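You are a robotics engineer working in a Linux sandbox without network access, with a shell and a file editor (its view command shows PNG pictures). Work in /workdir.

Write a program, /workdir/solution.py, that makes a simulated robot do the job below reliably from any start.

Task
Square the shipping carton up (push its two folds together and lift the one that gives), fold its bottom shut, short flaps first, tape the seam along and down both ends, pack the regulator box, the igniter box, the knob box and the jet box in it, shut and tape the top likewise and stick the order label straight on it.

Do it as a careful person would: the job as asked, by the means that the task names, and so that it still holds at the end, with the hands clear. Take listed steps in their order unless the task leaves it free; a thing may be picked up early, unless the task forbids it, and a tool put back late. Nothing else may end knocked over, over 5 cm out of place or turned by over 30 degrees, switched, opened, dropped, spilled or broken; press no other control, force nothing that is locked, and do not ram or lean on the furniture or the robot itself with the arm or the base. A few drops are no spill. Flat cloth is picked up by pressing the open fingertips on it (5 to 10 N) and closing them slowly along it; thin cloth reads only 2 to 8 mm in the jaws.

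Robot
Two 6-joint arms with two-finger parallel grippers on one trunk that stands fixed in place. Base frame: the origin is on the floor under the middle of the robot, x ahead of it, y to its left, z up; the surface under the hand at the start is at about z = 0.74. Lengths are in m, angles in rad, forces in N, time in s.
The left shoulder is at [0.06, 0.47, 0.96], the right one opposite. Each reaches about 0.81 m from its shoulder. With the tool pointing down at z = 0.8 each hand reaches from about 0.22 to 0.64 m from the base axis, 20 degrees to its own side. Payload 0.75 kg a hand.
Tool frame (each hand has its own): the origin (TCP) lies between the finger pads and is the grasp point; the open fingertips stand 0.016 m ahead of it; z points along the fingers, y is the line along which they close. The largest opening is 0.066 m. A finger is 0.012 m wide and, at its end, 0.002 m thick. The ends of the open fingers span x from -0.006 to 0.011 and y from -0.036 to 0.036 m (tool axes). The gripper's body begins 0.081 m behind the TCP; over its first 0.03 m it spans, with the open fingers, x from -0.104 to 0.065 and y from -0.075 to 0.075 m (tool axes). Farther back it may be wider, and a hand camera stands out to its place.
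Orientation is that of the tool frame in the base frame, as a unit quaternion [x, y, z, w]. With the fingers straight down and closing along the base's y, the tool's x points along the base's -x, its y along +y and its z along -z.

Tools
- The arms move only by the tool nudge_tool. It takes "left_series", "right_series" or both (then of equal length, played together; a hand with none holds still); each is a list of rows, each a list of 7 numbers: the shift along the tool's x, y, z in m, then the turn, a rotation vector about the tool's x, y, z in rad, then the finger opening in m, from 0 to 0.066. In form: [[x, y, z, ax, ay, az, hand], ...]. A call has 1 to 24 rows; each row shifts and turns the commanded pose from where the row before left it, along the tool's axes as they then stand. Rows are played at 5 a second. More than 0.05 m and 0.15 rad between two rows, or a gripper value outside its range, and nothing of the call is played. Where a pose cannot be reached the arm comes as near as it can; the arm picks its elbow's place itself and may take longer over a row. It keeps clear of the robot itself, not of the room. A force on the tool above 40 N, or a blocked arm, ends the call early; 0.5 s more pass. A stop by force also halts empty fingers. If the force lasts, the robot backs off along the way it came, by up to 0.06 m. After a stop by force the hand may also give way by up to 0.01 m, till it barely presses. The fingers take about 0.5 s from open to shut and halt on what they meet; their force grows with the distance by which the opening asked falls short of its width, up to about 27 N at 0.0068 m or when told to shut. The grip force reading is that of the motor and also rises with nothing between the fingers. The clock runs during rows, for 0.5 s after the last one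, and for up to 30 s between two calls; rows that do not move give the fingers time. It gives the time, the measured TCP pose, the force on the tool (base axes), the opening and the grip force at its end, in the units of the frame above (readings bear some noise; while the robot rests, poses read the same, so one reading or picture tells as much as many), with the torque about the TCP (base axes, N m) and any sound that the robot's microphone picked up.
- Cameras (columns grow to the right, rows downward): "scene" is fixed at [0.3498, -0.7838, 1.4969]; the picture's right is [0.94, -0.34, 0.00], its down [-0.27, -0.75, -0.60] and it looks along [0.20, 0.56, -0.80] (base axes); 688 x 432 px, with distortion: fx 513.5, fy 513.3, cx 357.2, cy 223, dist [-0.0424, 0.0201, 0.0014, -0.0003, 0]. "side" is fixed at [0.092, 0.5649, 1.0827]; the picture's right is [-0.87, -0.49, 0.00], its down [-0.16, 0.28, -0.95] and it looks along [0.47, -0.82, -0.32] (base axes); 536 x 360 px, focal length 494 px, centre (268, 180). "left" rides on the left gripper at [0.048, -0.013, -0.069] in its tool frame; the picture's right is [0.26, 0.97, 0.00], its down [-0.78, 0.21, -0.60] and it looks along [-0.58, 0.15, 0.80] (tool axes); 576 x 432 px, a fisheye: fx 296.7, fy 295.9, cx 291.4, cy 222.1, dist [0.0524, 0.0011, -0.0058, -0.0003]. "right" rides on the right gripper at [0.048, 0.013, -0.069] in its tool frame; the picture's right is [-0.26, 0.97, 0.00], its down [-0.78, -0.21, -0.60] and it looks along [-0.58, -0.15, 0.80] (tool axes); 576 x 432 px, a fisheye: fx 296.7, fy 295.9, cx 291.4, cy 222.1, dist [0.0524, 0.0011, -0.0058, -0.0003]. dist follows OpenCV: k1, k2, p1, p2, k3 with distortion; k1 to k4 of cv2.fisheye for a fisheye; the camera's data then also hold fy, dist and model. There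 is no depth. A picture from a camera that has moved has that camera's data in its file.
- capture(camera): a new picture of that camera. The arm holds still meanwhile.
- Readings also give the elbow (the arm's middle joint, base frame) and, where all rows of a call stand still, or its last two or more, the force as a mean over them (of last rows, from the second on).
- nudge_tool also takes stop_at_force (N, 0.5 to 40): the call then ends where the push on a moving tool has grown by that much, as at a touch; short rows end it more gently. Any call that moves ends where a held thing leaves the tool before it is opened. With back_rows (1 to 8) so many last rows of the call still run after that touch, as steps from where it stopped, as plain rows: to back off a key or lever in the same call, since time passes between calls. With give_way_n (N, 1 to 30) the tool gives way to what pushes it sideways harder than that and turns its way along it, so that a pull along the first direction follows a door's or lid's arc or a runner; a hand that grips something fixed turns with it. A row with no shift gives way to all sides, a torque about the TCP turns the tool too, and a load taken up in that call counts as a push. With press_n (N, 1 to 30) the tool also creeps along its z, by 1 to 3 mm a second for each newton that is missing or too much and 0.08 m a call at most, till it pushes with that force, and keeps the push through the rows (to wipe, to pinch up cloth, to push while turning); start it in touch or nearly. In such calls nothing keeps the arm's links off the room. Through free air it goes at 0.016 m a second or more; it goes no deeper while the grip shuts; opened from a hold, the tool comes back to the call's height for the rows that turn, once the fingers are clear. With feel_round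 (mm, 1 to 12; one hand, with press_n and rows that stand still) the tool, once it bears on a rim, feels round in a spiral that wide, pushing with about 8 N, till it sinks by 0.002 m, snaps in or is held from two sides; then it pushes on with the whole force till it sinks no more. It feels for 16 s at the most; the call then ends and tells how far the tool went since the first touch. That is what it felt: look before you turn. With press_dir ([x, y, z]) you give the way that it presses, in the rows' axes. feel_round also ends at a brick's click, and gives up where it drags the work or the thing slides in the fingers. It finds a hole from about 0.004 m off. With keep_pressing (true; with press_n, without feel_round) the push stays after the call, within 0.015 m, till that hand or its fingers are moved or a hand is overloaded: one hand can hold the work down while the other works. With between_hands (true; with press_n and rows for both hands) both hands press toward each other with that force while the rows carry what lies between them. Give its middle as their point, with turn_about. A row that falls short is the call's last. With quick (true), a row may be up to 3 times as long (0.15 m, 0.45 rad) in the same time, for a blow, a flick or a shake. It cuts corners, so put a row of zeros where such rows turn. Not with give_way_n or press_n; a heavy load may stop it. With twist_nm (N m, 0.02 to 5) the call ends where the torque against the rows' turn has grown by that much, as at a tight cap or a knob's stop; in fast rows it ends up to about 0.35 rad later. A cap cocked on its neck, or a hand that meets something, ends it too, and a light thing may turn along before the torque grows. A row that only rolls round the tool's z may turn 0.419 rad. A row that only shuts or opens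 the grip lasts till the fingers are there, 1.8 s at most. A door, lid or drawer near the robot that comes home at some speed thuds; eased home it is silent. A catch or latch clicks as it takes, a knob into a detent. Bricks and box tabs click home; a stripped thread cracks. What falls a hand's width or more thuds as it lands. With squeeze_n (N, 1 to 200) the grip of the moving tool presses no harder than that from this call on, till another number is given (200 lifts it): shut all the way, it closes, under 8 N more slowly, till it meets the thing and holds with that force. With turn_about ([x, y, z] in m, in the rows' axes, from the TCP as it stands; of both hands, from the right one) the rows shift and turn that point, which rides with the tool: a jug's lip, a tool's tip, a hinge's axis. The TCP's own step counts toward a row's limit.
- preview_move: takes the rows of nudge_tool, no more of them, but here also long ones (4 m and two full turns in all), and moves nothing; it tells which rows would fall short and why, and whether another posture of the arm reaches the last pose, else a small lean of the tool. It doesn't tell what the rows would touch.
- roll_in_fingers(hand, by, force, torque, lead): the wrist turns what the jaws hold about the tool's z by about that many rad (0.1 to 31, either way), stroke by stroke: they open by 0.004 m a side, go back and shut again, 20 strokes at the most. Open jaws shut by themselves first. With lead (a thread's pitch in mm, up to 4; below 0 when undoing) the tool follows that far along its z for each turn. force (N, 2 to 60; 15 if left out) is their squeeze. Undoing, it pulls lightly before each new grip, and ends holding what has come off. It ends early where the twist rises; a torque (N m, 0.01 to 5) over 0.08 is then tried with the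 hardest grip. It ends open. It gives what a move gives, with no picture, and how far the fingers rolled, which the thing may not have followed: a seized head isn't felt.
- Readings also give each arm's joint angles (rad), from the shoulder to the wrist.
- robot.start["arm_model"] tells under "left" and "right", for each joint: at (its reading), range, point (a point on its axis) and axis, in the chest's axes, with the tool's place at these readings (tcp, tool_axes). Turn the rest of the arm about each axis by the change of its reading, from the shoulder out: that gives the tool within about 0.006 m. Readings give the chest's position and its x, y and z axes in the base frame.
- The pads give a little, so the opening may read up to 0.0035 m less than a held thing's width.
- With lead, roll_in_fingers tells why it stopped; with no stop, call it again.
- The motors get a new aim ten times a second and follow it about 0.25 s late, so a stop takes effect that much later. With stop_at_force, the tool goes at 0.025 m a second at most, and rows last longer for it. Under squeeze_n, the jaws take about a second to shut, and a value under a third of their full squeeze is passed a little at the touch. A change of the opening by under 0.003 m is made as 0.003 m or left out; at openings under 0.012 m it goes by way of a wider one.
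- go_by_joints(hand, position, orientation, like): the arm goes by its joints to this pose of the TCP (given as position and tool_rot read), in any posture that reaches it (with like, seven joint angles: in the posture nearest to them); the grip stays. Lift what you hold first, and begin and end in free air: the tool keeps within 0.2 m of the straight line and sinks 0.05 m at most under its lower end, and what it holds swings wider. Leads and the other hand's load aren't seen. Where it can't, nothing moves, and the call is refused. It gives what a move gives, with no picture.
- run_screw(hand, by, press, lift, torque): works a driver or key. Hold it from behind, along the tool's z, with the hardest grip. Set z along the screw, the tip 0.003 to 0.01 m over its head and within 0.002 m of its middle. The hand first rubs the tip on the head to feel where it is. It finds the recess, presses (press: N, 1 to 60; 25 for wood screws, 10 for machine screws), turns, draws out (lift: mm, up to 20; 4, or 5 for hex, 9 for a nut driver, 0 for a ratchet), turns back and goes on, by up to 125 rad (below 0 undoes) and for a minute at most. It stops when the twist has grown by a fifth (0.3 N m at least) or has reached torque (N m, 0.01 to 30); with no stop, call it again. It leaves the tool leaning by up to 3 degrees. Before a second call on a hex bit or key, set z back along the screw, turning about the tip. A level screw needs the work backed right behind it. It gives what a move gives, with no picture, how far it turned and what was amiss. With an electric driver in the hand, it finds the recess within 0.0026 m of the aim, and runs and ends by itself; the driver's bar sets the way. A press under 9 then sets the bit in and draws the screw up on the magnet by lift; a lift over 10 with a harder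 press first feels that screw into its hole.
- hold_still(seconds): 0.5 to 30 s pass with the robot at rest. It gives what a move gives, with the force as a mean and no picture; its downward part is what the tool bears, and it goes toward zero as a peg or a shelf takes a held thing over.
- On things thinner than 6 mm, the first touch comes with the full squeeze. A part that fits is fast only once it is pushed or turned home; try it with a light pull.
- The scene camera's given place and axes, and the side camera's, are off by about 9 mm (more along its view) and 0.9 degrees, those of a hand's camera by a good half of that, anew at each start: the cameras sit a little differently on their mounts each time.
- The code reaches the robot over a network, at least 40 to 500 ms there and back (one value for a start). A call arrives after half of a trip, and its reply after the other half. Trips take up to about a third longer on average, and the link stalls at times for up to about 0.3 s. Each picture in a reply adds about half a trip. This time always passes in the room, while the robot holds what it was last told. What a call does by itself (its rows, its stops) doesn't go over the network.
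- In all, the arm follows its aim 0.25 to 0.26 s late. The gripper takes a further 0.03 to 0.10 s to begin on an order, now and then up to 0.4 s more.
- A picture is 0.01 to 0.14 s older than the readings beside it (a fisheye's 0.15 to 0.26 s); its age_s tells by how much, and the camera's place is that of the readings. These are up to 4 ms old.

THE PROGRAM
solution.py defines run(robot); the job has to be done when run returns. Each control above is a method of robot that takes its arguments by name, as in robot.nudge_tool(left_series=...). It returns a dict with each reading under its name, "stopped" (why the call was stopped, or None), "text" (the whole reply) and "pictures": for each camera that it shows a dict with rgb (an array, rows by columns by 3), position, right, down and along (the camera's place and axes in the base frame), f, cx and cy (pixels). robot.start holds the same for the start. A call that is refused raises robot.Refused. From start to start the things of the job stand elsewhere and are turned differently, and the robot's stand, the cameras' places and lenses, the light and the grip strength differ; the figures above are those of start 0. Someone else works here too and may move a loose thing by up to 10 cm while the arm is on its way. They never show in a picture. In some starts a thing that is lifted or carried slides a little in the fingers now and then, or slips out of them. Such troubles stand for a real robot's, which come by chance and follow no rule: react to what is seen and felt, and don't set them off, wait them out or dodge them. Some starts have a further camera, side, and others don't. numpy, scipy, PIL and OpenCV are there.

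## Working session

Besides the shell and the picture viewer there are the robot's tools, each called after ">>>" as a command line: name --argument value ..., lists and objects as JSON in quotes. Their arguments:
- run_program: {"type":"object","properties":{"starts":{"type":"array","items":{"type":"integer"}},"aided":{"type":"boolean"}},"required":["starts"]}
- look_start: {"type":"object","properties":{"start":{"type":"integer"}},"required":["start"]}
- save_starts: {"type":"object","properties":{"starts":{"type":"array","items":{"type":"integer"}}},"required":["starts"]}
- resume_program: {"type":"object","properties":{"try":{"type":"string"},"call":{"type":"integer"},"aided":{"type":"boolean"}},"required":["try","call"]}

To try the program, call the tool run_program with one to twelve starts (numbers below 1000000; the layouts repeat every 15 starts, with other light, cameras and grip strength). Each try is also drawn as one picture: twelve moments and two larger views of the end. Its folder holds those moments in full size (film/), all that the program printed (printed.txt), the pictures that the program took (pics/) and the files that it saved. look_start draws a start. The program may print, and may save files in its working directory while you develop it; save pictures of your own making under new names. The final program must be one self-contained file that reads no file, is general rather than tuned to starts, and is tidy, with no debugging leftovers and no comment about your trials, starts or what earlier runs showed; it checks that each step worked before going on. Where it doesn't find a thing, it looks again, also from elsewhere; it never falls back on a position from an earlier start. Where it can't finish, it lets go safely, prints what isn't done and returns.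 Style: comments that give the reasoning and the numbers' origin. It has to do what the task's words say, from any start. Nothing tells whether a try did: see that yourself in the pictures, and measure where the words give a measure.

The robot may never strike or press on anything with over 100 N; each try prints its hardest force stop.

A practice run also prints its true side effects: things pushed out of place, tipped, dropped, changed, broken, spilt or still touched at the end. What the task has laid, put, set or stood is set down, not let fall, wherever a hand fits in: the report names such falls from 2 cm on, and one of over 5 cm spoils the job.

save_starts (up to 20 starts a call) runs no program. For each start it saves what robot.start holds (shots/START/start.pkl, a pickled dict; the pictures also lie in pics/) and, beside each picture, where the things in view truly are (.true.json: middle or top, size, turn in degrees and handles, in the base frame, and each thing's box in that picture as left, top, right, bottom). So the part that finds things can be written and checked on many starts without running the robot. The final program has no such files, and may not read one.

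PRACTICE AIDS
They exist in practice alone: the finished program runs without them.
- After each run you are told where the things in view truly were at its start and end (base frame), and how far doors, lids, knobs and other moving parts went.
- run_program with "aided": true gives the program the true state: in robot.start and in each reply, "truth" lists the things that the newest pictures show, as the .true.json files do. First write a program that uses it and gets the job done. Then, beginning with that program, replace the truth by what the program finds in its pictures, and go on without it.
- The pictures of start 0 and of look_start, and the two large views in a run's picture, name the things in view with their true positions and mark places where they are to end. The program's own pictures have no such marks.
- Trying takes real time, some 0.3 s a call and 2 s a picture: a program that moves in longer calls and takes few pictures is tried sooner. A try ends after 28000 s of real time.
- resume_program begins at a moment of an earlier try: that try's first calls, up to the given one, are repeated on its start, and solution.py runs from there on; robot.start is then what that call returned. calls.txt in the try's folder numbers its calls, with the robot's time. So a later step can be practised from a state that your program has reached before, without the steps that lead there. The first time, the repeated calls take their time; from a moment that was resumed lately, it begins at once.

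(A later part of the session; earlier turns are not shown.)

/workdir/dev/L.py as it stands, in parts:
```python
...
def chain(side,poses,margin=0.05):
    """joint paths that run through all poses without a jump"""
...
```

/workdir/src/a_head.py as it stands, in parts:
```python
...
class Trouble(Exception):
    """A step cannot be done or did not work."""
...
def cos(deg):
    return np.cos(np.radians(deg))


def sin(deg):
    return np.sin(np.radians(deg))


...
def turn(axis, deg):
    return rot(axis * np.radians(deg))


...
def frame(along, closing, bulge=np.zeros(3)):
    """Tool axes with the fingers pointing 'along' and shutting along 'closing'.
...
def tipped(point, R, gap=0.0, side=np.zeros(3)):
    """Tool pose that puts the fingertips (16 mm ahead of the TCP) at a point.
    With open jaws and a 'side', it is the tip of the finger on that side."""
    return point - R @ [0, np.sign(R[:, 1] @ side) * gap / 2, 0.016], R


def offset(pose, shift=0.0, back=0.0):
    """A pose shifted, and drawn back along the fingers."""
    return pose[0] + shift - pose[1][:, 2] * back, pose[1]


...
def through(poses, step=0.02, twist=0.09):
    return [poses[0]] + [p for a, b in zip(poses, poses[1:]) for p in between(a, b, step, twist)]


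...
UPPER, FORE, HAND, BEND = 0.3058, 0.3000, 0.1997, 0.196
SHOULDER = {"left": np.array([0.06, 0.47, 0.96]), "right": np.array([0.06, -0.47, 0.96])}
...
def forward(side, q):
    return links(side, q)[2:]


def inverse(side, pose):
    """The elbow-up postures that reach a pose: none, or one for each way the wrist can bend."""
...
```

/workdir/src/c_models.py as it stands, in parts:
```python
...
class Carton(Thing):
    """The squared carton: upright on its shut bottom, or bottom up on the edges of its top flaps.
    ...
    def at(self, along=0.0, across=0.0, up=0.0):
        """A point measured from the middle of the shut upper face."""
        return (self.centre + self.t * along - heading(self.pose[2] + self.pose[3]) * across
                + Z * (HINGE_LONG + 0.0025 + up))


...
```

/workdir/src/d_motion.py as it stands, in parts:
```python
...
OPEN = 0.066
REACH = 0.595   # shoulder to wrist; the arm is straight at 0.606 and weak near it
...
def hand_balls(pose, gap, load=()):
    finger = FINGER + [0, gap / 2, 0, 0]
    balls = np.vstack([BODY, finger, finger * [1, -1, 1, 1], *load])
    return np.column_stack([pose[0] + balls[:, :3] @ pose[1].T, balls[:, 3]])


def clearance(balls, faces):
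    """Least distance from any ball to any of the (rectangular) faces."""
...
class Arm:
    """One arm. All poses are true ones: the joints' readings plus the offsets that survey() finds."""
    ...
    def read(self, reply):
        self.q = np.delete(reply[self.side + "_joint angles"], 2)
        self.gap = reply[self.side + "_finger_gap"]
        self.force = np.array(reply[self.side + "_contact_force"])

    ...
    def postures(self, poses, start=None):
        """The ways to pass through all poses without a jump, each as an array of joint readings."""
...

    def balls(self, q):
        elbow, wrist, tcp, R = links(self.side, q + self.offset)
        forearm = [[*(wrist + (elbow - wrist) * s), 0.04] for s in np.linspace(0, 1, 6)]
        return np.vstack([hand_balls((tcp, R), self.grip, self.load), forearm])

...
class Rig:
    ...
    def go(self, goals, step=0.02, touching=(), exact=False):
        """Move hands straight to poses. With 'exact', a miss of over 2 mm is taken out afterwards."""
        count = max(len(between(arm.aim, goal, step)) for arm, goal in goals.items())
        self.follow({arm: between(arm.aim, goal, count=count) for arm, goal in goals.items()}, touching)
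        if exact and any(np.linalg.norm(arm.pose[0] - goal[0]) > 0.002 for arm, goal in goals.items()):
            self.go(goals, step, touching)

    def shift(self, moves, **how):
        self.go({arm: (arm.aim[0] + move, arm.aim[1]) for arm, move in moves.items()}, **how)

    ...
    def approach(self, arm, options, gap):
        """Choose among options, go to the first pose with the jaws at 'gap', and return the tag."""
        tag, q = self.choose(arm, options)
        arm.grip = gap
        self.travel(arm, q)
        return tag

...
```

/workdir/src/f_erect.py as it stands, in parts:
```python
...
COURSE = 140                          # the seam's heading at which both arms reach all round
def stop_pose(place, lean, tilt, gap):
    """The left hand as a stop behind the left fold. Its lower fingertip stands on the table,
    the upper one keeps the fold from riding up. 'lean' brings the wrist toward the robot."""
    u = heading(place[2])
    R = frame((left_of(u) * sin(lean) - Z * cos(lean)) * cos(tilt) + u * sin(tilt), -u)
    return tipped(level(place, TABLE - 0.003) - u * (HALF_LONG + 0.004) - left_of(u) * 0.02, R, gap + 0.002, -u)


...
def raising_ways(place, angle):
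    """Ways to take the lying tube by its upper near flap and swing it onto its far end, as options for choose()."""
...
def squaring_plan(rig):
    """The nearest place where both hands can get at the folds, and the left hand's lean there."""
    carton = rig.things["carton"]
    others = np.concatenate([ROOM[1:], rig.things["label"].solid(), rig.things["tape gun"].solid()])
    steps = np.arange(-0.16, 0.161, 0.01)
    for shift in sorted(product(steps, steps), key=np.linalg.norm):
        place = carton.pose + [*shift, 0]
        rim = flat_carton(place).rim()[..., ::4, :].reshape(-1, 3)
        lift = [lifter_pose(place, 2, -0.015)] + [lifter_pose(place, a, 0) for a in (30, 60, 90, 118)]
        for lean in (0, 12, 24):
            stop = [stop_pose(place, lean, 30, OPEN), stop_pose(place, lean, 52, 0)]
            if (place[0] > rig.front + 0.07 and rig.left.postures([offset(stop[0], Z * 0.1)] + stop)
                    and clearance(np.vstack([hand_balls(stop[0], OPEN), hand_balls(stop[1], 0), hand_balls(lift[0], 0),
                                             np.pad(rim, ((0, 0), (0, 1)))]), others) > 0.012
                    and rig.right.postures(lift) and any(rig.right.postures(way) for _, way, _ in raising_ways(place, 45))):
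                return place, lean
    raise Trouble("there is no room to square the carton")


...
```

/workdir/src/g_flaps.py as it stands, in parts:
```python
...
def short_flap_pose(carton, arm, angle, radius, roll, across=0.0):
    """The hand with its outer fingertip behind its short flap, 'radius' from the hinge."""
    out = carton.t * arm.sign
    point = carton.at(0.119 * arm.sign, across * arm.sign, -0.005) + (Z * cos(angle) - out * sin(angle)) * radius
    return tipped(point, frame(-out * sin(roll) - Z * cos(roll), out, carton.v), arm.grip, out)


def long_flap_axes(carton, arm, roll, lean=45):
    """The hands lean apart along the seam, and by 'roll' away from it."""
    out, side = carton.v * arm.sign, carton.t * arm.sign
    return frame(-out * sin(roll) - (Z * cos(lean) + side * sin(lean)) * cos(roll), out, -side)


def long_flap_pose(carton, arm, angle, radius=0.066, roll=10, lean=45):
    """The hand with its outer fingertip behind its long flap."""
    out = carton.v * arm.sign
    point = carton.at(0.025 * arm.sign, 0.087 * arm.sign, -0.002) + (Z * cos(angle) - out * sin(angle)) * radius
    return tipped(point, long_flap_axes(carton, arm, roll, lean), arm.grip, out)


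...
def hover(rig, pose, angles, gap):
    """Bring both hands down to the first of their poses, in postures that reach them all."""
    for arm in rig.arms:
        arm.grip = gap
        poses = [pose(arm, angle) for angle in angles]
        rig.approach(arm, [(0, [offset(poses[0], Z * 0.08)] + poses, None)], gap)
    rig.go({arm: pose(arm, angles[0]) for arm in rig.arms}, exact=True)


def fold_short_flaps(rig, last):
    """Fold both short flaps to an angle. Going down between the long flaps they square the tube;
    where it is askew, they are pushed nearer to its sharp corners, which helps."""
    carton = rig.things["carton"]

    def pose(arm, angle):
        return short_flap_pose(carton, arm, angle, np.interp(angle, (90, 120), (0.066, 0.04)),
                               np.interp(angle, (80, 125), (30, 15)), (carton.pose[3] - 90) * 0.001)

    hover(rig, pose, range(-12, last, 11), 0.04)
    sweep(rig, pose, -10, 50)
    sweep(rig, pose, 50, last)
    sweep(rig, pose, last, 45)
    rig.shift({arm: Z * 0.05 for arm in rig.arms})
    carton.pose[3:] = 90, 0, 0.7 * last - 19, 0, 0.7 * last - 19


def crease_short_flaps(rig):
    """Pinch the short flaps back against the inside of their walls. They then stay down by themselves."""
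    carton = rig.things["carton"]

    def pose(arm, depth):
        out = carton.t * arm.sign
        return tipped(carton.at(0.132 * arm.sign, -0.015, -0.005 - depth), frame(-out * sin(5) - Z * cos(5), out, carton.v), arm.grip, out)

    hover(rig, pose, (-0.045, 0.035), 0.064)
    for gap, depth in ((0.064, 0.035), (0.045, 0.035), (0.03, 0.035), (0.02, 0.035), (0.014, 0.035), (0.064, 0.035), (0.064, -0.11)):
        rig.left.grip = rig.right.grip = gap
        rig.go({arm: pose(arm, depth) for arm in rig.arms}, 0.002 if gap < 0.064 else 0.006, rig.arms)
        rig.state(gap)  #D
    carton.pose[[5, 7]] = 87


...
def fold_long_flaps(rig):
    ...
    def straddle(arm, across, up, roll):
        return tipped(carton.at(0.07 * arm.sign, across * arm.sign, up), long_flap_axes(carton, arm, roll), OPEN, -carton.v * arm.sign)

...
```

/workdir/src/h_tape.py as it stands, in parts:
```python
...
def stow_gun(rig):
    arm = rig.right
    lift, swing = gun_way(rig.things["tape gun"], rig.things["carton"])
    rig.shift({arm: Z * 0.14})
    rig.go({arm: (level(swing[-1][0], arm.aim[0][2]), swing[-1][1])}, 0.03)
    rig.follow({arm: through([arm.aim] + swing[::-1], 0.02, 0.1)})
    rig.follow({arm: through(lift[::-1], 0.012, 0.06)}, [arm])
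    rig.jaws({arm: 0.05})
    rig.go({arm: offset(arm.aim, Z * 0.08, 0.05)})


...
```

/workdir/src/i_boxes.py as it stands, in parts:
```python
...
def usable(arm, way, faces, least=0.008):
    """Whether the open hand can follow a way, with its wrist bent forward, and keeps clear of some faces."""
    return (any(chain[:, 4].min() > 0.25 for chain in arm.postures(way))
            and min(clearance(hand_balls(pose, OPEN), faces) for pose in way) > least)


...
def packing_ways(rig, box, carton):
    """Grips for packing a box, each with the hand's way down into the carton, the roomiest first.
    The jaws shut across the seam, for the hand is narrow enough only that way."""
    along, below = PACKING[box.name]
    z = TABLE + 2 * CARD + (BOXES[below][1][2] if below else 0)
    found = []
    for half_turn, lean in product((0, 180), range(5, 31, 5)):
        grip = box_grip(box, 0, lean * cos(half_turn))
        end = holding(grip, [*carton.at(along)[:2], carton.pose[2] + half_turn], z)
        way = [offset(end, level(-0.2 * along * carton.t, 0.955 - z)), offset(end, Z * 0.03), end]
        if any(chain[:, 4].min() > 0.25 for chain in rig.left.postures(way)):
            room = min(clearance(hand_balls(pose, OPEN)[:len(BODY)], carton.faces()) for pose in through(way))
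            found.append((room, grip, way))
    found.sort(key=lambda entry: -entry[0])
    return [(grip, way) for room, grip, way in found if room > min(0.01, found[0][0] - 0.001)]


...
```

```bash
cd /workdir && python3 - <<'E'
s=open('src/f_erect.py').read()
old=s[s.index("        for lean in (0, 12, 24):"):s.index("    raise Trouble(\"there is no room to square")]
new='''        for lean in (0, -12, 12):
            stop = [stop_pose(place, lean, 30, OPEN), stop_pose(place, lean, 52, 0)]
            if (place[0] > rig.front + 0.07 and rig.left.reaches(through([offset(stop[0], Z * 0.1)] + stop, 0.05, 0.15))
                    and clearance(np.vstack([hand_balls(stop[0], OPEN), hand_balls(stop[1], 0), hand_balls(lift[0], 0),
                                             np.pad(rim, ((0, 0), (0, 1)))]), others) > 0.012
                    and rig.right.postures(lift) and any(rig.right.postures(way) for _, way, _ in raising_ways(place, 45))):
                return place, lean
'''
s=s.replace(old,new)
open('src/f_erect.py','w').write(s)
s=open('src/d_motion.py').read()
s=s.replace('''    def balls(self, q):''','''    def reaches(self, poses):
        """Whether the arm can follow the poses with its wrist well bent forward. Near straight, it whirls."""
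        return any(chain[:, 4].min() > 0.25 for chain in self.postures(poses))

    def balls(self, q):''')
open('src/d_motion.py','w').write(s)
s=open('src/i_boxes.py').read()
s=s.replace('''    return (any(chain[:, 4].min() > 0.25 for chain in arm.postures(way))
            and min(clearance(hand_balls(pose, OPEN), faces) for pose in way) > least)''','''    return arm.reaches(way) and min(clearance(hand_balls(pose, OPEN), faces) for pose in way) > least''')
s=s.replace("if any(chain[:, 4].min() > 0.25 for chain in rig.left.postures(way)):","if rig.left.reaches(way):")
open('src/i_boxes.py','w').write(s)
E
dev/cfg None 99; time python3 dev/mk2.py '[8]' 99 'STEP|park|squar|label|NO CH'
```

```text
   STEP 0 survey
   STEP 1 make_room
   park regulator box left [ 0.401  0.112 15.   ] -> [0.376 0.18  0.   ]
   park knob box left [ 0.501  0.091 -7.   ] -> [  0.556   0.135 330.   ]
   STEP 2 square_up
   squaring at [  0.439  -0.166 -84.   ] 0 from [  0.439  -0.166 -84.   ]
   STEP 3 stand_up
   STEP 4 carry
   STEP 5 shut_bottom
Not done from 'shut_bottom' on: the right hand cannot reach
layout 8 clock 198 cpu 3 tight: []
real	0m3.297s
user	0m3.439s
sys	0m0.040s
```

```bash
cd /workdir && cat > /tmp/t1.py <<'E'
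exec(open('/workdir/dev/vt.py').read())
L,R_=Arm('left'),Arm('right')
for st in ((0.41,-0.025),(0.39,-0.035),(0.39,-0.06),(0.39,-0.09)):
  c=Carton(False,st,COURSE,80)
  print(st)
  for arm in (L,R_):
    arm.grip=0.04
    def pose(arm, angle):
        return short_flap_pose(c, arm, angle, np.interp(angle, (90, 120), (0.066, 0.04)),np.interp(angle, (80, 125), (30, 15)), (c.pose[3] - 90) * 0.001)
    ps=[pose(arm,a) for a in (-12,50,120)]
    ps=[offset(ps[0],Z*0.08)]+ps
    for p in ps: print('  ',arm.side,p[0],round(np.linalg.norm(p[0]-p[1][:,2]*HAND-SHOULDER[arm.side]),3),[q.round(2) for q in inverse(arm.side,p)])
E
python3 /tmp/t1.py; grep -n "def fold_short" -A32 dev/steps0.py | head -80
```

```text
(0.41, -0.025)
   left [0.308 0.048 1.092] 0.5 [array([ 1.12,  0.13,  1.39, -0.23,  1.15,  2.04]), array([ 1.12,  0.13,  1.39,  2.91, -1.15, -1.1 ])]
   left [0.308 0.048 1.012] 0.456 [array([ 1.12,  0.15,  1.63, -0.27,  0.89,  2.12]), array([ 1.12,  0.15,  1.63,  2.87, -0.89, -1.03])]
   left [0.357 0.007 0.99 ] 0.499 [array([ 1.07,  0.36,  1.4 , -0.23,  0.9 ,  2.04]), array([ 1.07,  0.36,  1.4 ,  2.91, -0.9 , -1.1 ])]
   left [0.349 0.013 0.925] 0.51 [array([ 1.04,  0.5 ,  1.33, -0.11,  1.03,  1.96]), array([ 1.04,  0.5 ,  1.33,  3.03, -1.03, -1.18])]
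   right [ 0.512 -0.098  1.092] 0.684 []
   right [ 0.512 -0.098  1.012] 0.652 []
   right [ 0.463 -0.057  0.99 ] 0.627 []
   right [ 0.471 -0.063  0.925] 0.607 []
(0.39, -0.035)
   left [0.288 0.038 1.092] 0.501 [array([ 1.18,  0.13,  1.39, -0.26,  1.16,  2.1 ]), array([ 1.18,  0.13,  1.39,  2.89, -1.16, -1.04])]
   left [0.288 0.038 1.012] 0.457 [array([ 1.18,  0.15,  1.63, -0.3 ,  0.91,  2.18]), array([ 1.18,  0.15,  1.63,  2.84, -0.91, -0.96])]
   left [ 0.337 -0.003  0.99 ] 0.499 [array([ 1.12,  0.36,  1.4 , -0.26,  0.91,  2.1 ]), array([ 1.12,  0.36,  1.4 ,  2.88, -0.91, -1.04])]
   left [0.329 0.003 0.925] 0.51 [array([ 1.09,  0.5 ,  1.34, -0.13,  1.04,  2.01]), array([ 1.09,  0.5 ,  1.34,  3.01, -1.04, -1.13])]
   right [ 0.492 -0.108  1.092] 0.664 []
   right [ 0.492 -0.108  1.012] 0.631 []
   right [ 0.443 -0.067  0.99 ] 0.606 []
   right [ 0.451 -0.073  0.925] 0.586 [array([ 0.69,  0.85,  0.71,  0.29,  1.63, -0.17]), array([ 0.69,  0.85,  0.71, -2.86, -1.63,  2.97])]
(0.39, -0.06)
   left [0.288 0.013 1.092] 0.52 [array([ 1.2 ,  0.21,  1.27, -0.26,  1.2 ,  2.12]), array([ 1.2 ,  0.21,  1.27,  2.88, -1.2 , -1.03])]
   left [0.288 0.013 1.012] 0.477 [array([ 1.2 ,  0.23,  1.52, -0.3 ,  0.94,  2.2 ]), array([ 1.2 ,  0.23,  1.52,  2.84, -0.94, -0.94])]
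   left [ 0.337 -0.028  0.99 ] 0.52 [array([ 1.14,  0.44,  1.28, -0.26,  0.96,  2.11]), array([ 1.14,  0.44,  1.28,  2.88, -0.96, -1.03])]
   left [ 0.329 -0.022  0.925] 0.531 [array([ 1.11,  0.58,  1.2 , -0.13,  1.1 ,  2.03]), array([ 1.11,  0.58,  1.2 ,  3.01, -1.1 , -1.11])]
   right [ 0.492 -0.133  1.092] 0.653 []
   right [ 0.492 -0.133  1.012] 0.62 []
   right [ 0.443 -0.092  0.99 ] 0.592 [array([ 0.6 ,  0.82,  0.62,  0.52,  1.82, -0.17]), array([ 0.6 ,  0.82,  0.62, -2.62, -1.82,  2.97])]
   right [ 0.451 -0.098  0.925] 0.571 [array([ 0.66,  0.76,  0.88,  0.28,  1.57, -0.23]), array([ 0.66,  0.76,  0.88, -2.86, -1.57,  2.91])]
(0.39, -0.09)
   left [ 0.288 -0.017  1.092] 0.543 [array([ 1.23,  0.32,  1.12, -0.27,  1.25,  2.13]), array([ 1.23,  0.32,  1.12,  2.87, -1.25, -1.02])]
   left [ 0.288 -0.017  1.012] 0.502 [array([ 1.23,  0.32,  1.38, -0.31,  0.99,  2.21]), array([ 1.23,  0.32,  1.38,  2.84, -0.99, -0.93])]
   left [ 0.337 -0.058  0.99 ] 0.545 [array([ 1.16,  0.55,  1.1 , -0.26,  1.03,  2.12]), array([ 1.16,  0.55,  1.1 ,  2.88, -1.03, -1.02])]
   left [ 0.329 -0.052  0.925] 0.557 [array([ 1.14,  0.69,  1.01, -0.13,  1.18,  2.04]), array([ 1.14,  0.69,  1.01,  3.01, -1.18, -1.1 ])]
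   right [ 0.492 -0.163  1.092] 0.641 []
   right [ 0.492 -0.163  1.012] 0.607 []
   right [ 0.443 -0.122  0.99 ] 0.577 [array([ 0.55,  0.71,  0.81,  0.51,  1.77, -0.26]), array([ 0.55,  0.71,  0.81, -2.64, -1.77,  2.89])]
   right [ 0.451 -0.128  0.925] 0.554 [array([ 0.61,  0.68,  1.03,  0.28,  1.51, -0.29]), array([ 0.61,  0.68,  1.03, -2.86, -1.51,  2.85])]
```

```bash
cd /workdir && cat dev/steps0.py | head -220; echo ------; cat dev/e32.py; echo -----; cat dev/e33.py
```

```text
def carry(b,C1,psi,lift=0.015):
    L,R=b.L,b.R; C,u,v,w=stand(b); M=rz(np.radians(psi)-np.arctan2(-u[1],-u[0])); C1=np.array([*C1,0.74]); R.grip=0.05
    def path(be,k):
        be=np.radians(be); Rr=frame(-Z*np.cos(be)-u*np.sin(be),v*k); P=C-v*0.087+Z*(b.mem['seen']['carton']['centre'][2]-0.74+0.112)
        return [(P-Rr[:,2]*0.06+Z*0.02,Rr),(P,Rr),(P+Z*lift,Rr),(C1+M@(P-C)+Z*lift,M@Rr),(C1+M@(P-C)-Z*0.002,M@Rr)]
    tag,ch=pick(R,[(be/100,path(be,k),(be,k)) for be in(0,15,30,45) for k in(1,-1)]); p=path(*tag)
    b.joints(R,*p[0],like=ch[0]); b.go({R:p[0]},fix=1); b.go({R:p[1]},fix=1,step=0.01); b.jaws({R:0})
    for k in p[2:]: b.go({R:k},step=0.01,turn=0.06,fix=k is p[-1])
    b.jaws({R:0.04}); b.shift(R,-R.dR[:,2]*0.06+Z*0.02); cstate(b)
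def longs(b,zh=0.927):
    L,R=b.L,b.R; C,u,v,w=stand(b); L.grip=R.grip=0.04; S={L:1,R:-1}; E={L:-1,R:1}; sg={}
    def pose(h,f,r=0.062,tau=10,beta=45,out=0.0,e=0.025,g=0.04,k=None):
        s=S[h]; f=np.radians(f); t=np.radians(tau); be=np.radians(beta); k=k or sg[h]
        P=C*[1,1,0]+Z*zh+v*s*0.087+u*E[h]*e+r*(Z*np.cos(f)-s*v*np.sin(f))+out*(s*v*np.cos(f)+Z*np.sin(f))
        return at(P,frame(-v*s*np.sin(t)-(Z*np.cos(be)+u*E[h]*np.sin(be))*np.cos(t),v*s*k),[0,k*g/2,0.016])
    for h in(L,R):
        sg[h],ch=pick(h,[(0,[pose(h,f,k=k) for f in range(0,91,10)],k) for k in(1,-1) if pose(h,0,k=k)[1][2,0]<0])
        p,Rr=pose(h,0,out=0.012); b.joints(h,p+Z*0.06,Rr,like=ch[0])
    b.go({h:pose(h,0,out=0.012) for h in S},fix=1); cstate(b)
    for f0,f1 in((-8,35),(35,98)):
        b.follow({h:[pose(h,f,r=np.interp(f,[40,90],[0.066,0.053])) for f in np.linspace(f0,f1,int(abs(f1-f0)/4)+2)] for h in S}); cstate(b,f1)
    L.grip=0.066; b.go({L:pose(L,98,r=0.053,g=0.066)},touch=[L],step=0.004); b.go({L:pose(L,98,r=0.053,g=0.066,tau=0)},touch=[L]); cstate(b)
    b.shift(R,-R.dR[:,2]*0.08+Z*0.03); C,u,v,w=stand(b); k=np.sign(L.R[:,1]@v); be=np.radians(50)
    b.go({L:at(C*[1,1,0]+Z*(zh-0.014)+u*0.045,frame(-Z*np.cos(be)+u*np.sin(be),v*k),TIP)},touch=[L],step=0.008); cstate(b)
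def fetch(b,Cg,yaw,zt=0.929):
    L,R=b.L,b.R; G=gun_grip(35,-0.04); RG=rz(np.radians(yaw)); p,Rt=Cg+RG@G[0],RG@G[1]; C,u,v,w=stand(b); t=-u
    def raised(e,yw,xy,dz=0):
        e=np.radians(e); return np.array([*xy,0.74+0.193*np.sin(e)+0.025*np.cos(e)+dz]),rz(np.radians(yw))@rot(Y*e)@G[1]
    psi=np.degrees(np.arctan2(t[1],t[0])); xy=np.array([0.43,-0.52])
    lift=[raised(e,yaw,p[:2]+(xy-p[:2])*e/50) for e in range(0,51,5)]
    swing=[raised(np.interp(y,[110,psi+90],[50,90]),y,xy,np.interp(y,[yaw,yaw+20],[0,0.06])) for y in np.linspace(yaw,psi+90,16)]
    pre=gun_tool(G,C*[1,1,0]-t*0.17+Z*(zt-0.055),gun_axes(t,-30))
    _,ch=pick(R,[(0,[(p+Z*0.14,Rt)]+lift+swing+[pre],0)],reach=0.603)
    b.joints(R,p+Z*0.14,Rt,like=ch[0]); R.grip=0.05
    b.go({R:(p+Z*0.05,Rt)},fix=1); b.snap('right'); b.go({R:(p,Rt)},step=0.01,fix=1); b.jaws({R:0})
    b.follow({R:dense(lift,0.012,0.06)}); log(regrip(b,G)[1][:,2],G[1][:,2])
    b.follow({R:dense(swing,0.02,0.1)},[R]); b.go({R:pre},fix=1); G=b.mem['G']=regrip(b,G); log(G); b.go({R:gun_tool(G,C*[1,1,0]-t*0.16+Z*(zt-0.055),gun_axes(t,-30))},fix=1); gshow(b,G,C,t)
def stroke(b,C,t,zt):
    L,R=b.L,b.R; G=b.mem['G']; v=-np.cross(Z,t); O=C*[1,1,0]+Z*zt
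    def path(*pts): return dense([(R.dp,R.dR)]+[gun_tool(G,O+t*s+Z*z,gun_axes(t,f)) for s,z,f in pts],0.006,0.05)[1:]
    def mv(*pts): b.follow({R:path(*pts)}); gshow(b,G,C,t); cstate(b,pts[-1])
    b.shift(L,-Z*0.012,touch=True)
    mv((-0.15,-0.055,-20),(-0.104,-0.055,-20)); mv((-0.104,-0.008,-20)); mv((-0.114,0.006,-20),(-0.118,0.018,-16),(-0.119,0.018,-8),(-0.119,-0.006,-8),(-0.07,-0.007,0))
    b.shift(L,Z*0.065); L.grip=0
    def side(dz,e=0.062): 
        d=unit(t*np.cos(1.1)+v*np.sin(1.1)); be=np.radians(45); return at(C*[1,1,0]+v*e+Z*(zt+dz),frame(-Z*np.cos(be)-d*np.sin(be),np.cross(Z,d)*np.sign(L.R[:,1]@np.cross(Z,d))),TIP)
    b.go({L:side(0.02)},fix=1); b.go({L:side(-0.026)},touch=[L],step=0.006)
    mv((0.02,-0.009,15),(0.11,-0.014,48)); b.go({L:side(-0.028,0.012)},touch=[L],step=0.01); mv((0.134,-0.012,50),(0.141,-0.01,52),(0.106,-0.008,52)); mv((0.106,-0.05,52)); b.snap('left')
    mv((0.14,-0.057,45),(0.15,-0.057,20)); mv((0.16,-0.057,8)); mv((0.2,-0.057,8)); mv((0.24,-0.057,8))
    b.shift(L,Z*0.1+v*0.05)
def peek(b,h,cam,tg):
    p,Rr=aim(h.side,np.array(cam),tg,Z); b.jaws({h:OPEN})
    _,ch=pick(h,[(0,[(p,Rr)],0)],reach=0.603); b.joints(h,p,Rr,like=ch[0]); b.snap(h.side)
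def stow(b,Cg,yaw,t):
    L,R=b.L,b.R; G=b.mem['G']; RG=rz(np.radians(yaw)); p=Cg+RG@G[0]
    def raised(e,yw,xy,dz=0):
        e=np.radians(e); return np.array([*xy,0.74+0.193*np.sin(e)+0.025*np.cos(e)+dz]),rz(np.radians(yw))@rot(Y*e)@G[1]
    psi=np.degrees(np.arctan2(t[1],t[0])); xy=np.array([0.43,-0.52])
    lift=[raised(e,yaw,p[:2]+(xy-p[:2])*e/50,0.01*(e>0)) for e in range(0,51,5)]
    swing=[raised(np.interp(y,[110,psi+90],[50,90]),y,xy,np.interp(y,[yaw,yaw+20],[0.01,0.06])) for y in np.linspace(yaw,psi+90,16)]
    b.shift(R,Z*0.12); b.go({R:(swing[-1][0]*[1,1,0]+Z*R.dp[2],swing[-1][1])},step=0.03)
    b.follow({R:dense([(R.dp,R.dR)]+swing[::-1],0.02,0.1)[1:]},[R]); log(b.truth.get('red tape gun'))
    b.follow({R:dense(lift[::-1],0.012,0.06)}); log(b.truth.get('red tape gun')); b.snap('scene')
    b.jaws({R:0.05}); b.shift(R,-R.dR[:,2]*0.05+Z*0.08); log(b.truth.get('red tape gun'))

def shorts(b,zh):
    L,R=b.L,b.R; C,u,v,w=stand(b); g=L.grip=R.grip=0.04; S={L:-1,R:1}; sg={}
    def pose(h,f,r=0.066,tau=30,out=0.002,e=0.0,k=None):
        s=S[h]; f=np.radians(f); t=np.radians(tau); k=k or sg[h]
        P=C*[1,1,0]+Z*zh+u*s*0.117+v*s*e+r*(Z*np.cos(f)-s*u*np.sin(f))+out*(s*u*np.cos(f)+Z*np.sin(f))
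        return at(P,frame(-u*s*np.sin(t)-Z*np.cos(t),u*s*k),[0,k*g/2,0.016])
    for h in(L,R):
        sg[h],ch=pick(h,[(0,[pose(h,f,k=k) for f in range(0,131,10)],k) for k in(1,-1) if pose(h,0,k=k)[1][:,0]@v<0]); p,Rr=pose(h,0,out=0.012)
        b.joints(h,p+Z*0.08,Rr,like=ch[0])
    b.go({h:pose(h,0,out=0.012) for h in S},fix=1); cstate(b)
    for f0,f1 in((-8,50),(50,120),(120,60)):
        b.follow({h:[pose(h,f,r=np.interp(f,[90,120],[0.066,0.04]),tau=np.interp(f,[80,125],[30,15])) for f in np.linspace(f0,f1,int(abs(f1-f0)/4)+2)] for h in S}); cstate(b,f1)
    b.go({h:(h.dp+Z*0.03,h.dR) for h in(L,R)}); C,u,v,w=stand(b)
    def pose(h,g,d,tau=5,out=0.008,e=0.015):
        s=S[h]; t=np.radians(tau); k=sg[h]
        P=C*[1,1,0]+Z*(zh-d)+u*s*(0.124+out)-v*e
        return at(P,frame(-u*s*np.sin(t)-Z*np.cos(t),u*s*k),[0,k*g/2,0.016])
    def to(g,d,**k):
        L.grip=R.grip=g; b.go({h:pose(h,g,d) for h in S},**k); cstate(b,(g,d,L.gap,R.gap))
    to(0.064,-0.04,fix=1); to(0.064,0.035,touch=[L,R],step=0.006)
    for g in(0.045,0.03,0.02,0.014): to(g,0.035,touch=[L,R],step=0.002)
    b.snap('left'); to(0.064,0.035,touch=[L,R],step=0.004); to(0.064,-0.05,step=0.01); b.go({h:(h.dp+Z*0.06,h.dR) for h in(L,R)})
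def move_box(b,name,P1,a1,tilts=(0,10,-10,20,-20,30,-30),over=0.98,side=0,via=None):
    """P1: centre of the box's underside; a1: direction of its long side"""
    L=b.L; T=b.mem['seen'][name+' box']; sz=np.array(T['size']); P0=np.array(T['centre'])-Z*sz[2]/2; a0=az(T['yaw']+90*(sz[1]>sz[0])); w=min(sz[:2]); opts=[]
    dz=sz[2]-0.005
    def path(k0,k1,be):
        out=[]
        for P,a in((P0,a0*k0 if abs(k0)==1 else np.cross(Z,a0)*k0/2),(P1,a1*k1)):
            Rr=frame(-Z*np.cos(np.radians(be))+a*np.sin(np.radians(be)),np.cross(Z,a)); out.append((P+Z*dz,Rr))
        (p0,R0),(p1,R1)=out; up=lambda p,z:p*[1,1,0]+Z*max(z,p[2]+0.05); q1=p1 if via is None else p1+via
        return [(up(p0,0.85),R0),(p0,R0),(up(p0,over),R0),(up(q1,over),R1),(q1+Z*0.012,R1),(p1+Z*0.008,R1),(p1-Z*0.001,R1),(up(q1,over),R1)]
    K0=(1,-1) if abs(sz[0]-sz[1])>0.002 else(1,-1,2,-2)
    for be in tilts:
        try:
            k1,c1=pick(L,[(0,path(1,k,be)[3:],k) for k in(1,-1) if not side or path(1,k,be)[-1][1][:,0]@a1*side>0])
            k0,c0=pick(L,[(20*max(0,0.015-gapto(b,*path(k,k1,be)[1])),path(k,k1,be)[:3],k) for k in K0]); break
        except SystemExit: pass
    p=path(k0,k1,be); L.grip=OPEN
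    b.joints(L,*p[0],like=c0[0]); b.go({L:p[0]},fix=1); b.go({L:p[1]},step=0.01,fix=1); b.jaws({L:0})
    b.go({L:p[2]}); b.joints(L,*p[3],like=c1[0]); b.go({L:p[3]},fix=1); b.go({L:p[4]},step=0.012); cstate(b); b.go({L:p[5]},step=0.008); b.go({L:p[6]},step=0.004,touch=[L]); b.snap('side'); cstate(b); b.jaws({L:min(OPEN,w+0.014)}); b.go({L:p[7]}); cstate(b)
    log('   box',name,b.truth.get(name+' box',{}).get('centre'),'aim',P1+Z*sz[2]/2)
    b.mem['seen'][name+' box']=dict(T,centre=P1+Z*sz[2]/2,yaw=np.degrees(np.arctan2(a1[1],a1[0]))-90*(sz[1]>sz[0]))
def flip(b,C,t,B,yaw):
    L,R=b.L,b.R; L.grip=R.grip=0.066; S={L:1,R:-1}; v=-np.cross(Z,t); C=C*[1,1,0]+Z*0.85; M=np.array([0.43,-0.06,0.96]); B=np.array([*B,0.823]); ax=unit(t*0.124+v*0.089)
    def pose(h,Cc,rho,gam,out,yw,k):
        Q=rz(np.radians(yw))@rot(ax*np.radians(rho)); n=-S[h]*unit(t+v); g=np.radians(gam)
        P=Cc+Q@(S[h]*(t*0.124+v*0.089)-n*out)
        return at(P,Q@frame(n*np.cos(g)-Z*np.sin(g),k*np.cross(n,Z)),[0,0,0.016-0.033/np.cos(g)])
    q=-0.011; g=25
    def path(h,k,w):
        key=[(C+Z*0.1,0,g,0.06,0),(C,0,g,0.03,0),(C,0,g,q,0),(C+Z*0.02,0,g,q,0),(M,0,0,q,0),(M,w*90,0,q,0),(M,w*180,0,q,0),(B+Z*0.04,w*180,-g,q,yaw),(B-Z*0.003,w*180,-g,q,yaw),(B,w*180,-g,0.03,yaw),(B+Z*0.09,w*180,-g,0.07,yaw)]
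        return [[pose(h,*[np.asarray(x)+(np.asarray(y)-x)*s for x,y in zip(a,c)],k) for s in np.linspace(0,1,n+1)] for a,c,n in zip(key,key[1:],(5,8,5,10,15,15,12,8,4,4))]
    for w in(-1,1):
        try: ch={h:pick(h,[(0,sum(path(h,k,w),[]),k) for k in(1,-1) if pose(h,C,0,0,0,0,k)[1][2,0]>0]) for h in S}; break
        except SystemExit: pass
    P={h:path(h,ch[h][0],w) for h in S}
    for h in S: p,Rr=P[h][0][0]; b.joints(h,p,Rr,like=ch[h][1][0])
    b.go({h:P[h][0][0] for h in S}); b.go({h:P[h][0][-1] for h in S},fix=1); cstate(b)
    for i in range(1,10):
        b.follow({h:P[h][i][1:] for h in S},S if i>7 else ()); cstate(b,i)
        log('      gf',L.gf,R.gf)
        if i==2 and b.mem.get('test'):
            b.go({h:(h.dp-h.dR[:,2]*[1,1,0]*0.03,h.dR) for h in S},step=0.003,touch=S); cstate(b); b.mem['test']=0; b.go({h:(h.dp+Z*0.1,h.dR) for h in S}); b.snap('side'); b.snap('scene'); C,u,v,w=stand(b); return flip(b,C,-u,B[:2],yaw)
        if i==2 and b.truth and b.mem['seen']['carton']['centre'][2]<0.884: b.snap('left'); return
------
def lab(b,tag=''):
    for k in b.truth:
        if 'label' in k and 'feeder' not in k: log('   LABEL',tag,{x:y for x,y in b.truth[k].items() if x not in('name','box')},re.findall(r'heard.*',b.last['text']))
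def run(robot):
    b=Bot(robot); L,R=b.L,b.R
    S=b.mem['seen']
    S.update({'carton':dict(centre=[0.379,-0.154,0.876],yaw=-41,tilt=0),'carton inside':dict(top=[0.436,-0.088,0.921]),'left wall':dict(now=87.7),
      'igniter box':dict(centre=[0.501,0.209,0.755],yaw=177,size=[0.045,0.085,0.03])})
    C,u,v,w=stand(b)
    move_box(b,'igniter',np.array([0.53,0.345,0.74]),X,over=0.85)
    peek(b,R,(0.58,-0.3,0.93),(0.72,-0.2,0.85))
    a=az(-18); E=np.array([0.668,0.168,0.815])-a*0.057
    def tool(P,d,pitch,k=1):
        p=np.radians(pitch); z=d*np.cos(p)-Z*np.sin(p); return at(P,frame(z,Z*k),TIP)
    k,ch=pick(L,[(0,[tool(E-a*0.06+Z*0.1,a,15,k),tool(E+a*0.018,a,15,k),tool(E+Z*0.15,a,15,k),tool(C*[1,1,0]+v*0.045-u*0.04+Z*0.95,u,20,k)],k) for k in(1,-1)])
    L.grip=0.03
    b.joints(L,*tool(E-a*0.06+Z*0.1,a,15,k),like=ch[0]); b.go({L:tool(E-a*0.03+Z*0.005,a,15,k)},fix=1); b.snap('left'); b.snap('side'); lab(b)
    b.go({L:tool(E+a*0.017-Z*0.002,a,15,k)},fix=1,step=0.008); b.jaws({L:0}); b.snap('left'); b.snap('side'); lab(b); b.save('a')
    for i,d in enumerate((-a*0.01+Z*0.01,-a*0.02+Z*0.02,-a*0.03+Z*0.02,-a*0.04+Z*0.04)):
        b.shift(L,d,step=0.005); b.snap('side'); lab(b,i)
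    b.snap('left'); b.mem.update(k=k); b.save('b')
-----
def lab(b,tag=''):
    for k in b.truth:
        if 'label' in k and 'feeder' not in k: log('   LABEL',tag,{x:y for x,y in b.truth[k].items() if x not in('name','box','size')},re.findall(r'heard.*',b.last['text']))
def run(robot):
    b=Bot(robot); b.load('058','b'); L,R=b.L,b.R; k=b.mem['k']; C=np.array([0.436,-0.088,0.929]); u=az(-41); v=az(49); T=C+v*0.044; log(T)
    def tool(P,d,pitch,k=1):
        p=np.radians(pitch); z=d*np.cos(p)-Z*np.sin(p); return at(P,frame(z,Z*k),TIP)
    def pr(s,dz,e=0.0,g=0):
        return at(T+u*s+v*e+Z*dz,frame(-Z+v*0.5-u*0.15,u),TIP)
    _,ch=pick(R,[(0,[pr(0.04,0.08),pr(0.04,0),pr(-0.05,0)],0)]); R.grip=0; b.joints(R,*pr(0.06,0.14,-0.05),like=ch[0])
    b.shift(L,Z*0.13); b.go({L:tool(T-u*0.026+Z*0.075,u,22,k)},fix=1); b.snap('side'); lab(b)
    def seq(*hs):
        for h,s in hs: b.go({L:tool(T-u*s+Z*h,u,22,k)},step=0.005); b.snap('side'); lab(b,h)
    seq((0.05,0.026),(0.025,0.036),(0.008,0.04))
    b.go({R:pr(0.04,0.03)},fix=1); b.snap('right'); b.go({R:pr(0.04,-0.015)},step=0.005,touch=[R]); b.snap('side'); lab(b,'pressed'); b.save('a')
    b.jaws({L:0.008}); b.snap('side'); lab(b,'open')
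    b.shift(L,-u*0.02,step=0.004); b.snap('side'); lab(b,'out'); b.shift(L,-u*0.04+Z*0.01,step=0.006); b.snap('side'); lab(b,'out'); b.shift(L,-u*0.06+Z*0.05)
    b.go({R:pr(-0.05,-0.012)},step=0.008,touch=[R]); b.shift(R,Z*0.1); b.snap('right'); b.shift(R,Z*0.05-v*0.1); b.snap('side'); lab(b,'end'); b.save('b')
```

```bash
cd /workdir && python3 - <<'E'
s=open('src/d_motion.py').read()
s=s.replace('''    def balls(self, q):''','''    def eased(self, pose):
        """The pose, leaned about the line through its fingertips just as far as the arm's reach requires."""
        tips = offset(pose, back=-0.016)[0]
        for lean in sorted(np.arange(-45, 45, 0.5), key=abs):
            leaned = tipped(tips, pose[1] @ turn(Y, lean))
            if np.linalg.norm(offset(leaned, back=HAND)[0] - SHOULDER[self.side]) < REACH - 0.012:
                return leaned
        return pose

    def balls(self, q):''')
open('src/d_motion.py','w').write(s)
s=open('src/g_flaps.py').read()
s=s.replace("return tipped(point, frame(-out * sin(roll) - Z * cos(roll), out, carton.v), arm.grip, out)","return arm.eased(tipped(point, frame(-out * sin(roll) - Z * cos(roll), out, carton.v), arm.grip, out))")
s=s.replace("rig.approach(arm, [(0, [offset(poses[0], Z * 0.08)] + poses, None)], gap)","rig.approach(arm, [(0, [arm.eased(offset(poses[0], Z * 0.06))] + poses, None)], gap)")
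s=s.replace("    rig.shift({arm: Z * 0.05 for arm in rig.arms})\n","    rig.go({arm: arm.eased(offset(arm.aim, Z * 0.05)) for arm in rig.arms})\n")
s=s.replace('''        return tipped(carton.at(0.132 * arm.sign, -0.015, -0.005 - depth), frame(-out * sin(5) - Z * cos(5), out, carton.v), arm.grip, out)''','''        point = carton.at(0.132 * arm.sign, -0.015, -0.005 - depth)
        return arm.eased(tipped(point, frame(-out * sin(5) - Z * cos(5), out, carton.v), arm.grip, out))''')
s=s.replace("(0.064, -0.11)","(0.064, -0.09)")
open('src/g_flaps.py','w').write(s)
E
dev/cfg None 99; time python3 dev/mk2.py '[8]' 99 'STEP|park|squar|label|NO CH'
```

```text
   STEP 0 survey
   STEP 1 make_room
   park regulator box left [ 0.401  0.112 15.   ] -> [0.376 0.18  0.   ]
   park knob box left [ 0.501  0.091 -7.   ] -> [  0.556   0.135 330.   ]
   STEP 2 square_up
   squaring at [  0.439  -0.166 -84.   ] 0 from [  0.439  -0.166 -84.   ]
   STEP 3 stand_up
   STEP 4 carry
   STEP 5 shut_bottom
   STEP 6 fold_long_flaps
   STEP 7 tape_seam
   NO CHAIN [('right', array([ 1.43 ,  0.488,  1.175, -0.78 ,  0.792,  0.849]), array([0.246, 0.132, 1.076]), array([0.246, 0.132, 1.196]))]
Not done from 'tape_seam' on: a hand cannot follow its path
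layout 8 clock 393 cpu 3 tight: []
real	0m3.716s
user	0m3.896s
sys	0m0.024s
```

```bash
cd /workdir && python3 - <<'E'
s=open('src/h_tape.py').read()
s=s.replace("    rig.shift({arm: Z * 0.14})\n","    rig.shift({arm: Z * 0.12 - rig.things[\"carton\"].v * 0.05})\n")
open('src/h_tape.py','w').write(s)
E
dev/cfg None 99; time python3 dev/mk2.py '[8]' 99 'STEP|park|squar|label|NO CH'
```

```text
   STEP 0 survey
   STEP 1 make_room
   park regulator box left [ 0.401  0.112 15.   ] -> [0.376 0.18  0.   ]
   park knob box left [ 0.501  0.091 -7.   ] -> [  0.556   0.135 330.   ]
   STEP 2 square_up
   squaring at [  0.439  -0.166 -84.   ] 0 from [  0.439  -0.166 -84.   ]
   STEP 3 stand_up
   STEP 4 carry
   STEP 5 shut_bottom
   STEP 6 fold_long_flaps
   STEP 7 tape_seam
   STEP 8 turn_over
   STEP 9 carry
   STEP 10 open_top
   STEP 11 pack
   STEP 12 shut_top
   STEP 13 fold_long_flaps
Not done from 'fold_long_flaps' on: the right hand cannot reach
layout 8 clock 722 cpu 5 tight: []
real	0m5.256s
user	0m5.442s
sys	0m0.016s
```

```bash
cd /workdir && python3 - <<'E'
s=open('src/g_flaps.py').read()
s=s.replace("return tipped(point, long_flap_axes(carton, arm, roll, lean), arm.grip, out)","return arm.eased(tipped(point, long_flap_axes(carton, arm, roll, lean), arm.grip, out))")
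s=s.replace("        return tipped(carton.at(0.07 * arm.sign, across * arm.sign, up), long_flap_axes(carton, arm, roll), OPEN, -carton.v * arm.sign)",
"        point = carton.at(0.07 * arm.sign, across * arm.sign, up)\n        return arm.eased(tipped(point, long_flap_axes(carton, arm, roll), OPEN, -carton.v * arm.sign))")
open('src/g_flaps.py','w').write(s)
E
dev/cfg None 99; time python3 dev/mk2.py 'range(15)' 99 'squar|label |NO CH'
```

```text
Not done from 'make_room' on: there is no room to square the carton
   TROUBLE there is no room to square the carton
layout 0 clock 8 cpu 2 tight: []
   STEP 2 square_up
   squaring at [  0.474  -0.019 -91.   ] 0 from [  0.404  -0.049 -91.   ]
   squaring at [  0.474  -0.019 -91.   ] 0 from [  0.474  -0.019 -91.   ]
Not done from 'stand_up' on: the right hand cannot reach
layout 1 clock 190 cpu 11 tight: []
   STEP 2 square_up
   squaring at [  0.444  -0.194 -90.   ] 12 from [  0.454  -0.184 -90.   ]
Not done from 'stick_label' on: the right hand cannot reach
layout 2 clock 1060 cpu 14 tight: []
   STEP 2 square_up
   squaring at [  0.444  -0.144 -90.   ] 12 from [  0.454  -0.134 -90.   ]
Not done from 'stick_label' on: the right hand cannot reach
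layout 3 clock 950 cpu 7 tight: []
   STEP 2 square_up
   squaring at [  0.484  -0.134 -90.   ] 12 from [  0.504  -0.134 -90.   ]
   squaring at [  0.484  -0.134 -90.   ] 12 from [  0.484  -0.134 -90.   ]
Not done from 'fold_long_flaps' on: the right hand cannot reach
layout 4 clock 800 cpu 6 tight: []
   STEP 2 square_up
   squaring at [  0.444  -0.194 -90.   ] 12 from [  0.454  -0.184 -90.   ]
Not done from 'stick_label' on: the right hand cannot reach
layout 5 clock 1025 cpu 20 tight: []
   STEP 2 square_up
   squaring at [  0.398  -0.125 -68.   ] -12 from [  0.428  -0.135 -68.   ]
   squaring at [  0.398  -0.125 -68.   ] -12 from [  0.398  -0.125 -68.   ]
Not done from 'tape_seam' on: the right hand cannot reach
layout 6 clock 343 cpu 5 tight: []
   STEP 2 square_up
   squaring at [  0.444  -0.094 -90.   ] 12 from [  0.454  -0.084 -90.   ]
Not done from 'stick_label' on: the right hand cannot reach
layout 7 clock 962 cpu 10 tight: ['-0.004']
   STEP 2 square_up
   squaring at [  0.439  -0.166 -84.   ] 0 from [  0.439  -0.166 -84.   ]
Not done from 'fold_long_flaps' on: the right hand cannot reach
layout 8 clock 722 cpu 5 tight: []
   STEP 2 square_up
   squaring at [  0.444  -0.144 -90.   ] 12 from [  0.454  -0.134 -90.   ]
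Not done from 'stick_label' on: the right hand cannot reach
layout 9 clock 961 cpu 12 tight: []
   STEP 2 square_up
   squaring at [  0.448  -0.133 -92.   ] 0 from [  0.448  -0.143 -92.   ]
Not done from 'tape_seam' on: the right hand cannot reach
layout 10 clock 421 cpu 23 tight: []
Not done from 'make_room' on: the boxes cannot be moved out of the way
layout 11 clock 254 cpu 19 tight: []
   STEP 2 square_up
   squaring at [  0.383  -0.103 -81.   ] 0 from [  0.383  -0.103 -81.   ]
Not done from 'tape_seam' on: the right hand cannot reach
layout 12 clock 443 cpu 11 tight: []
Not done from 'make_room' on: there is no room to square the carton
   TROUBLE there is no room to square the carton
layout 13 clock 8 cpu 4 tight: []
   STEP 2 square_up
   squaring at [  0.398  -0.095 -71.   ] -12 from [  0.428  -0.145 -71.   ]
   squaring at [  0.398  -0.095 -71.   ] -12 from [  0.398  -0.095 -71.   ]
Not done from 'stick_label' on: the right hand cannot reach
layout 14 clock 994 cpu 30 tight: []
real	2m59.630s
user	2m55.826s
sys	0m3.914s
```

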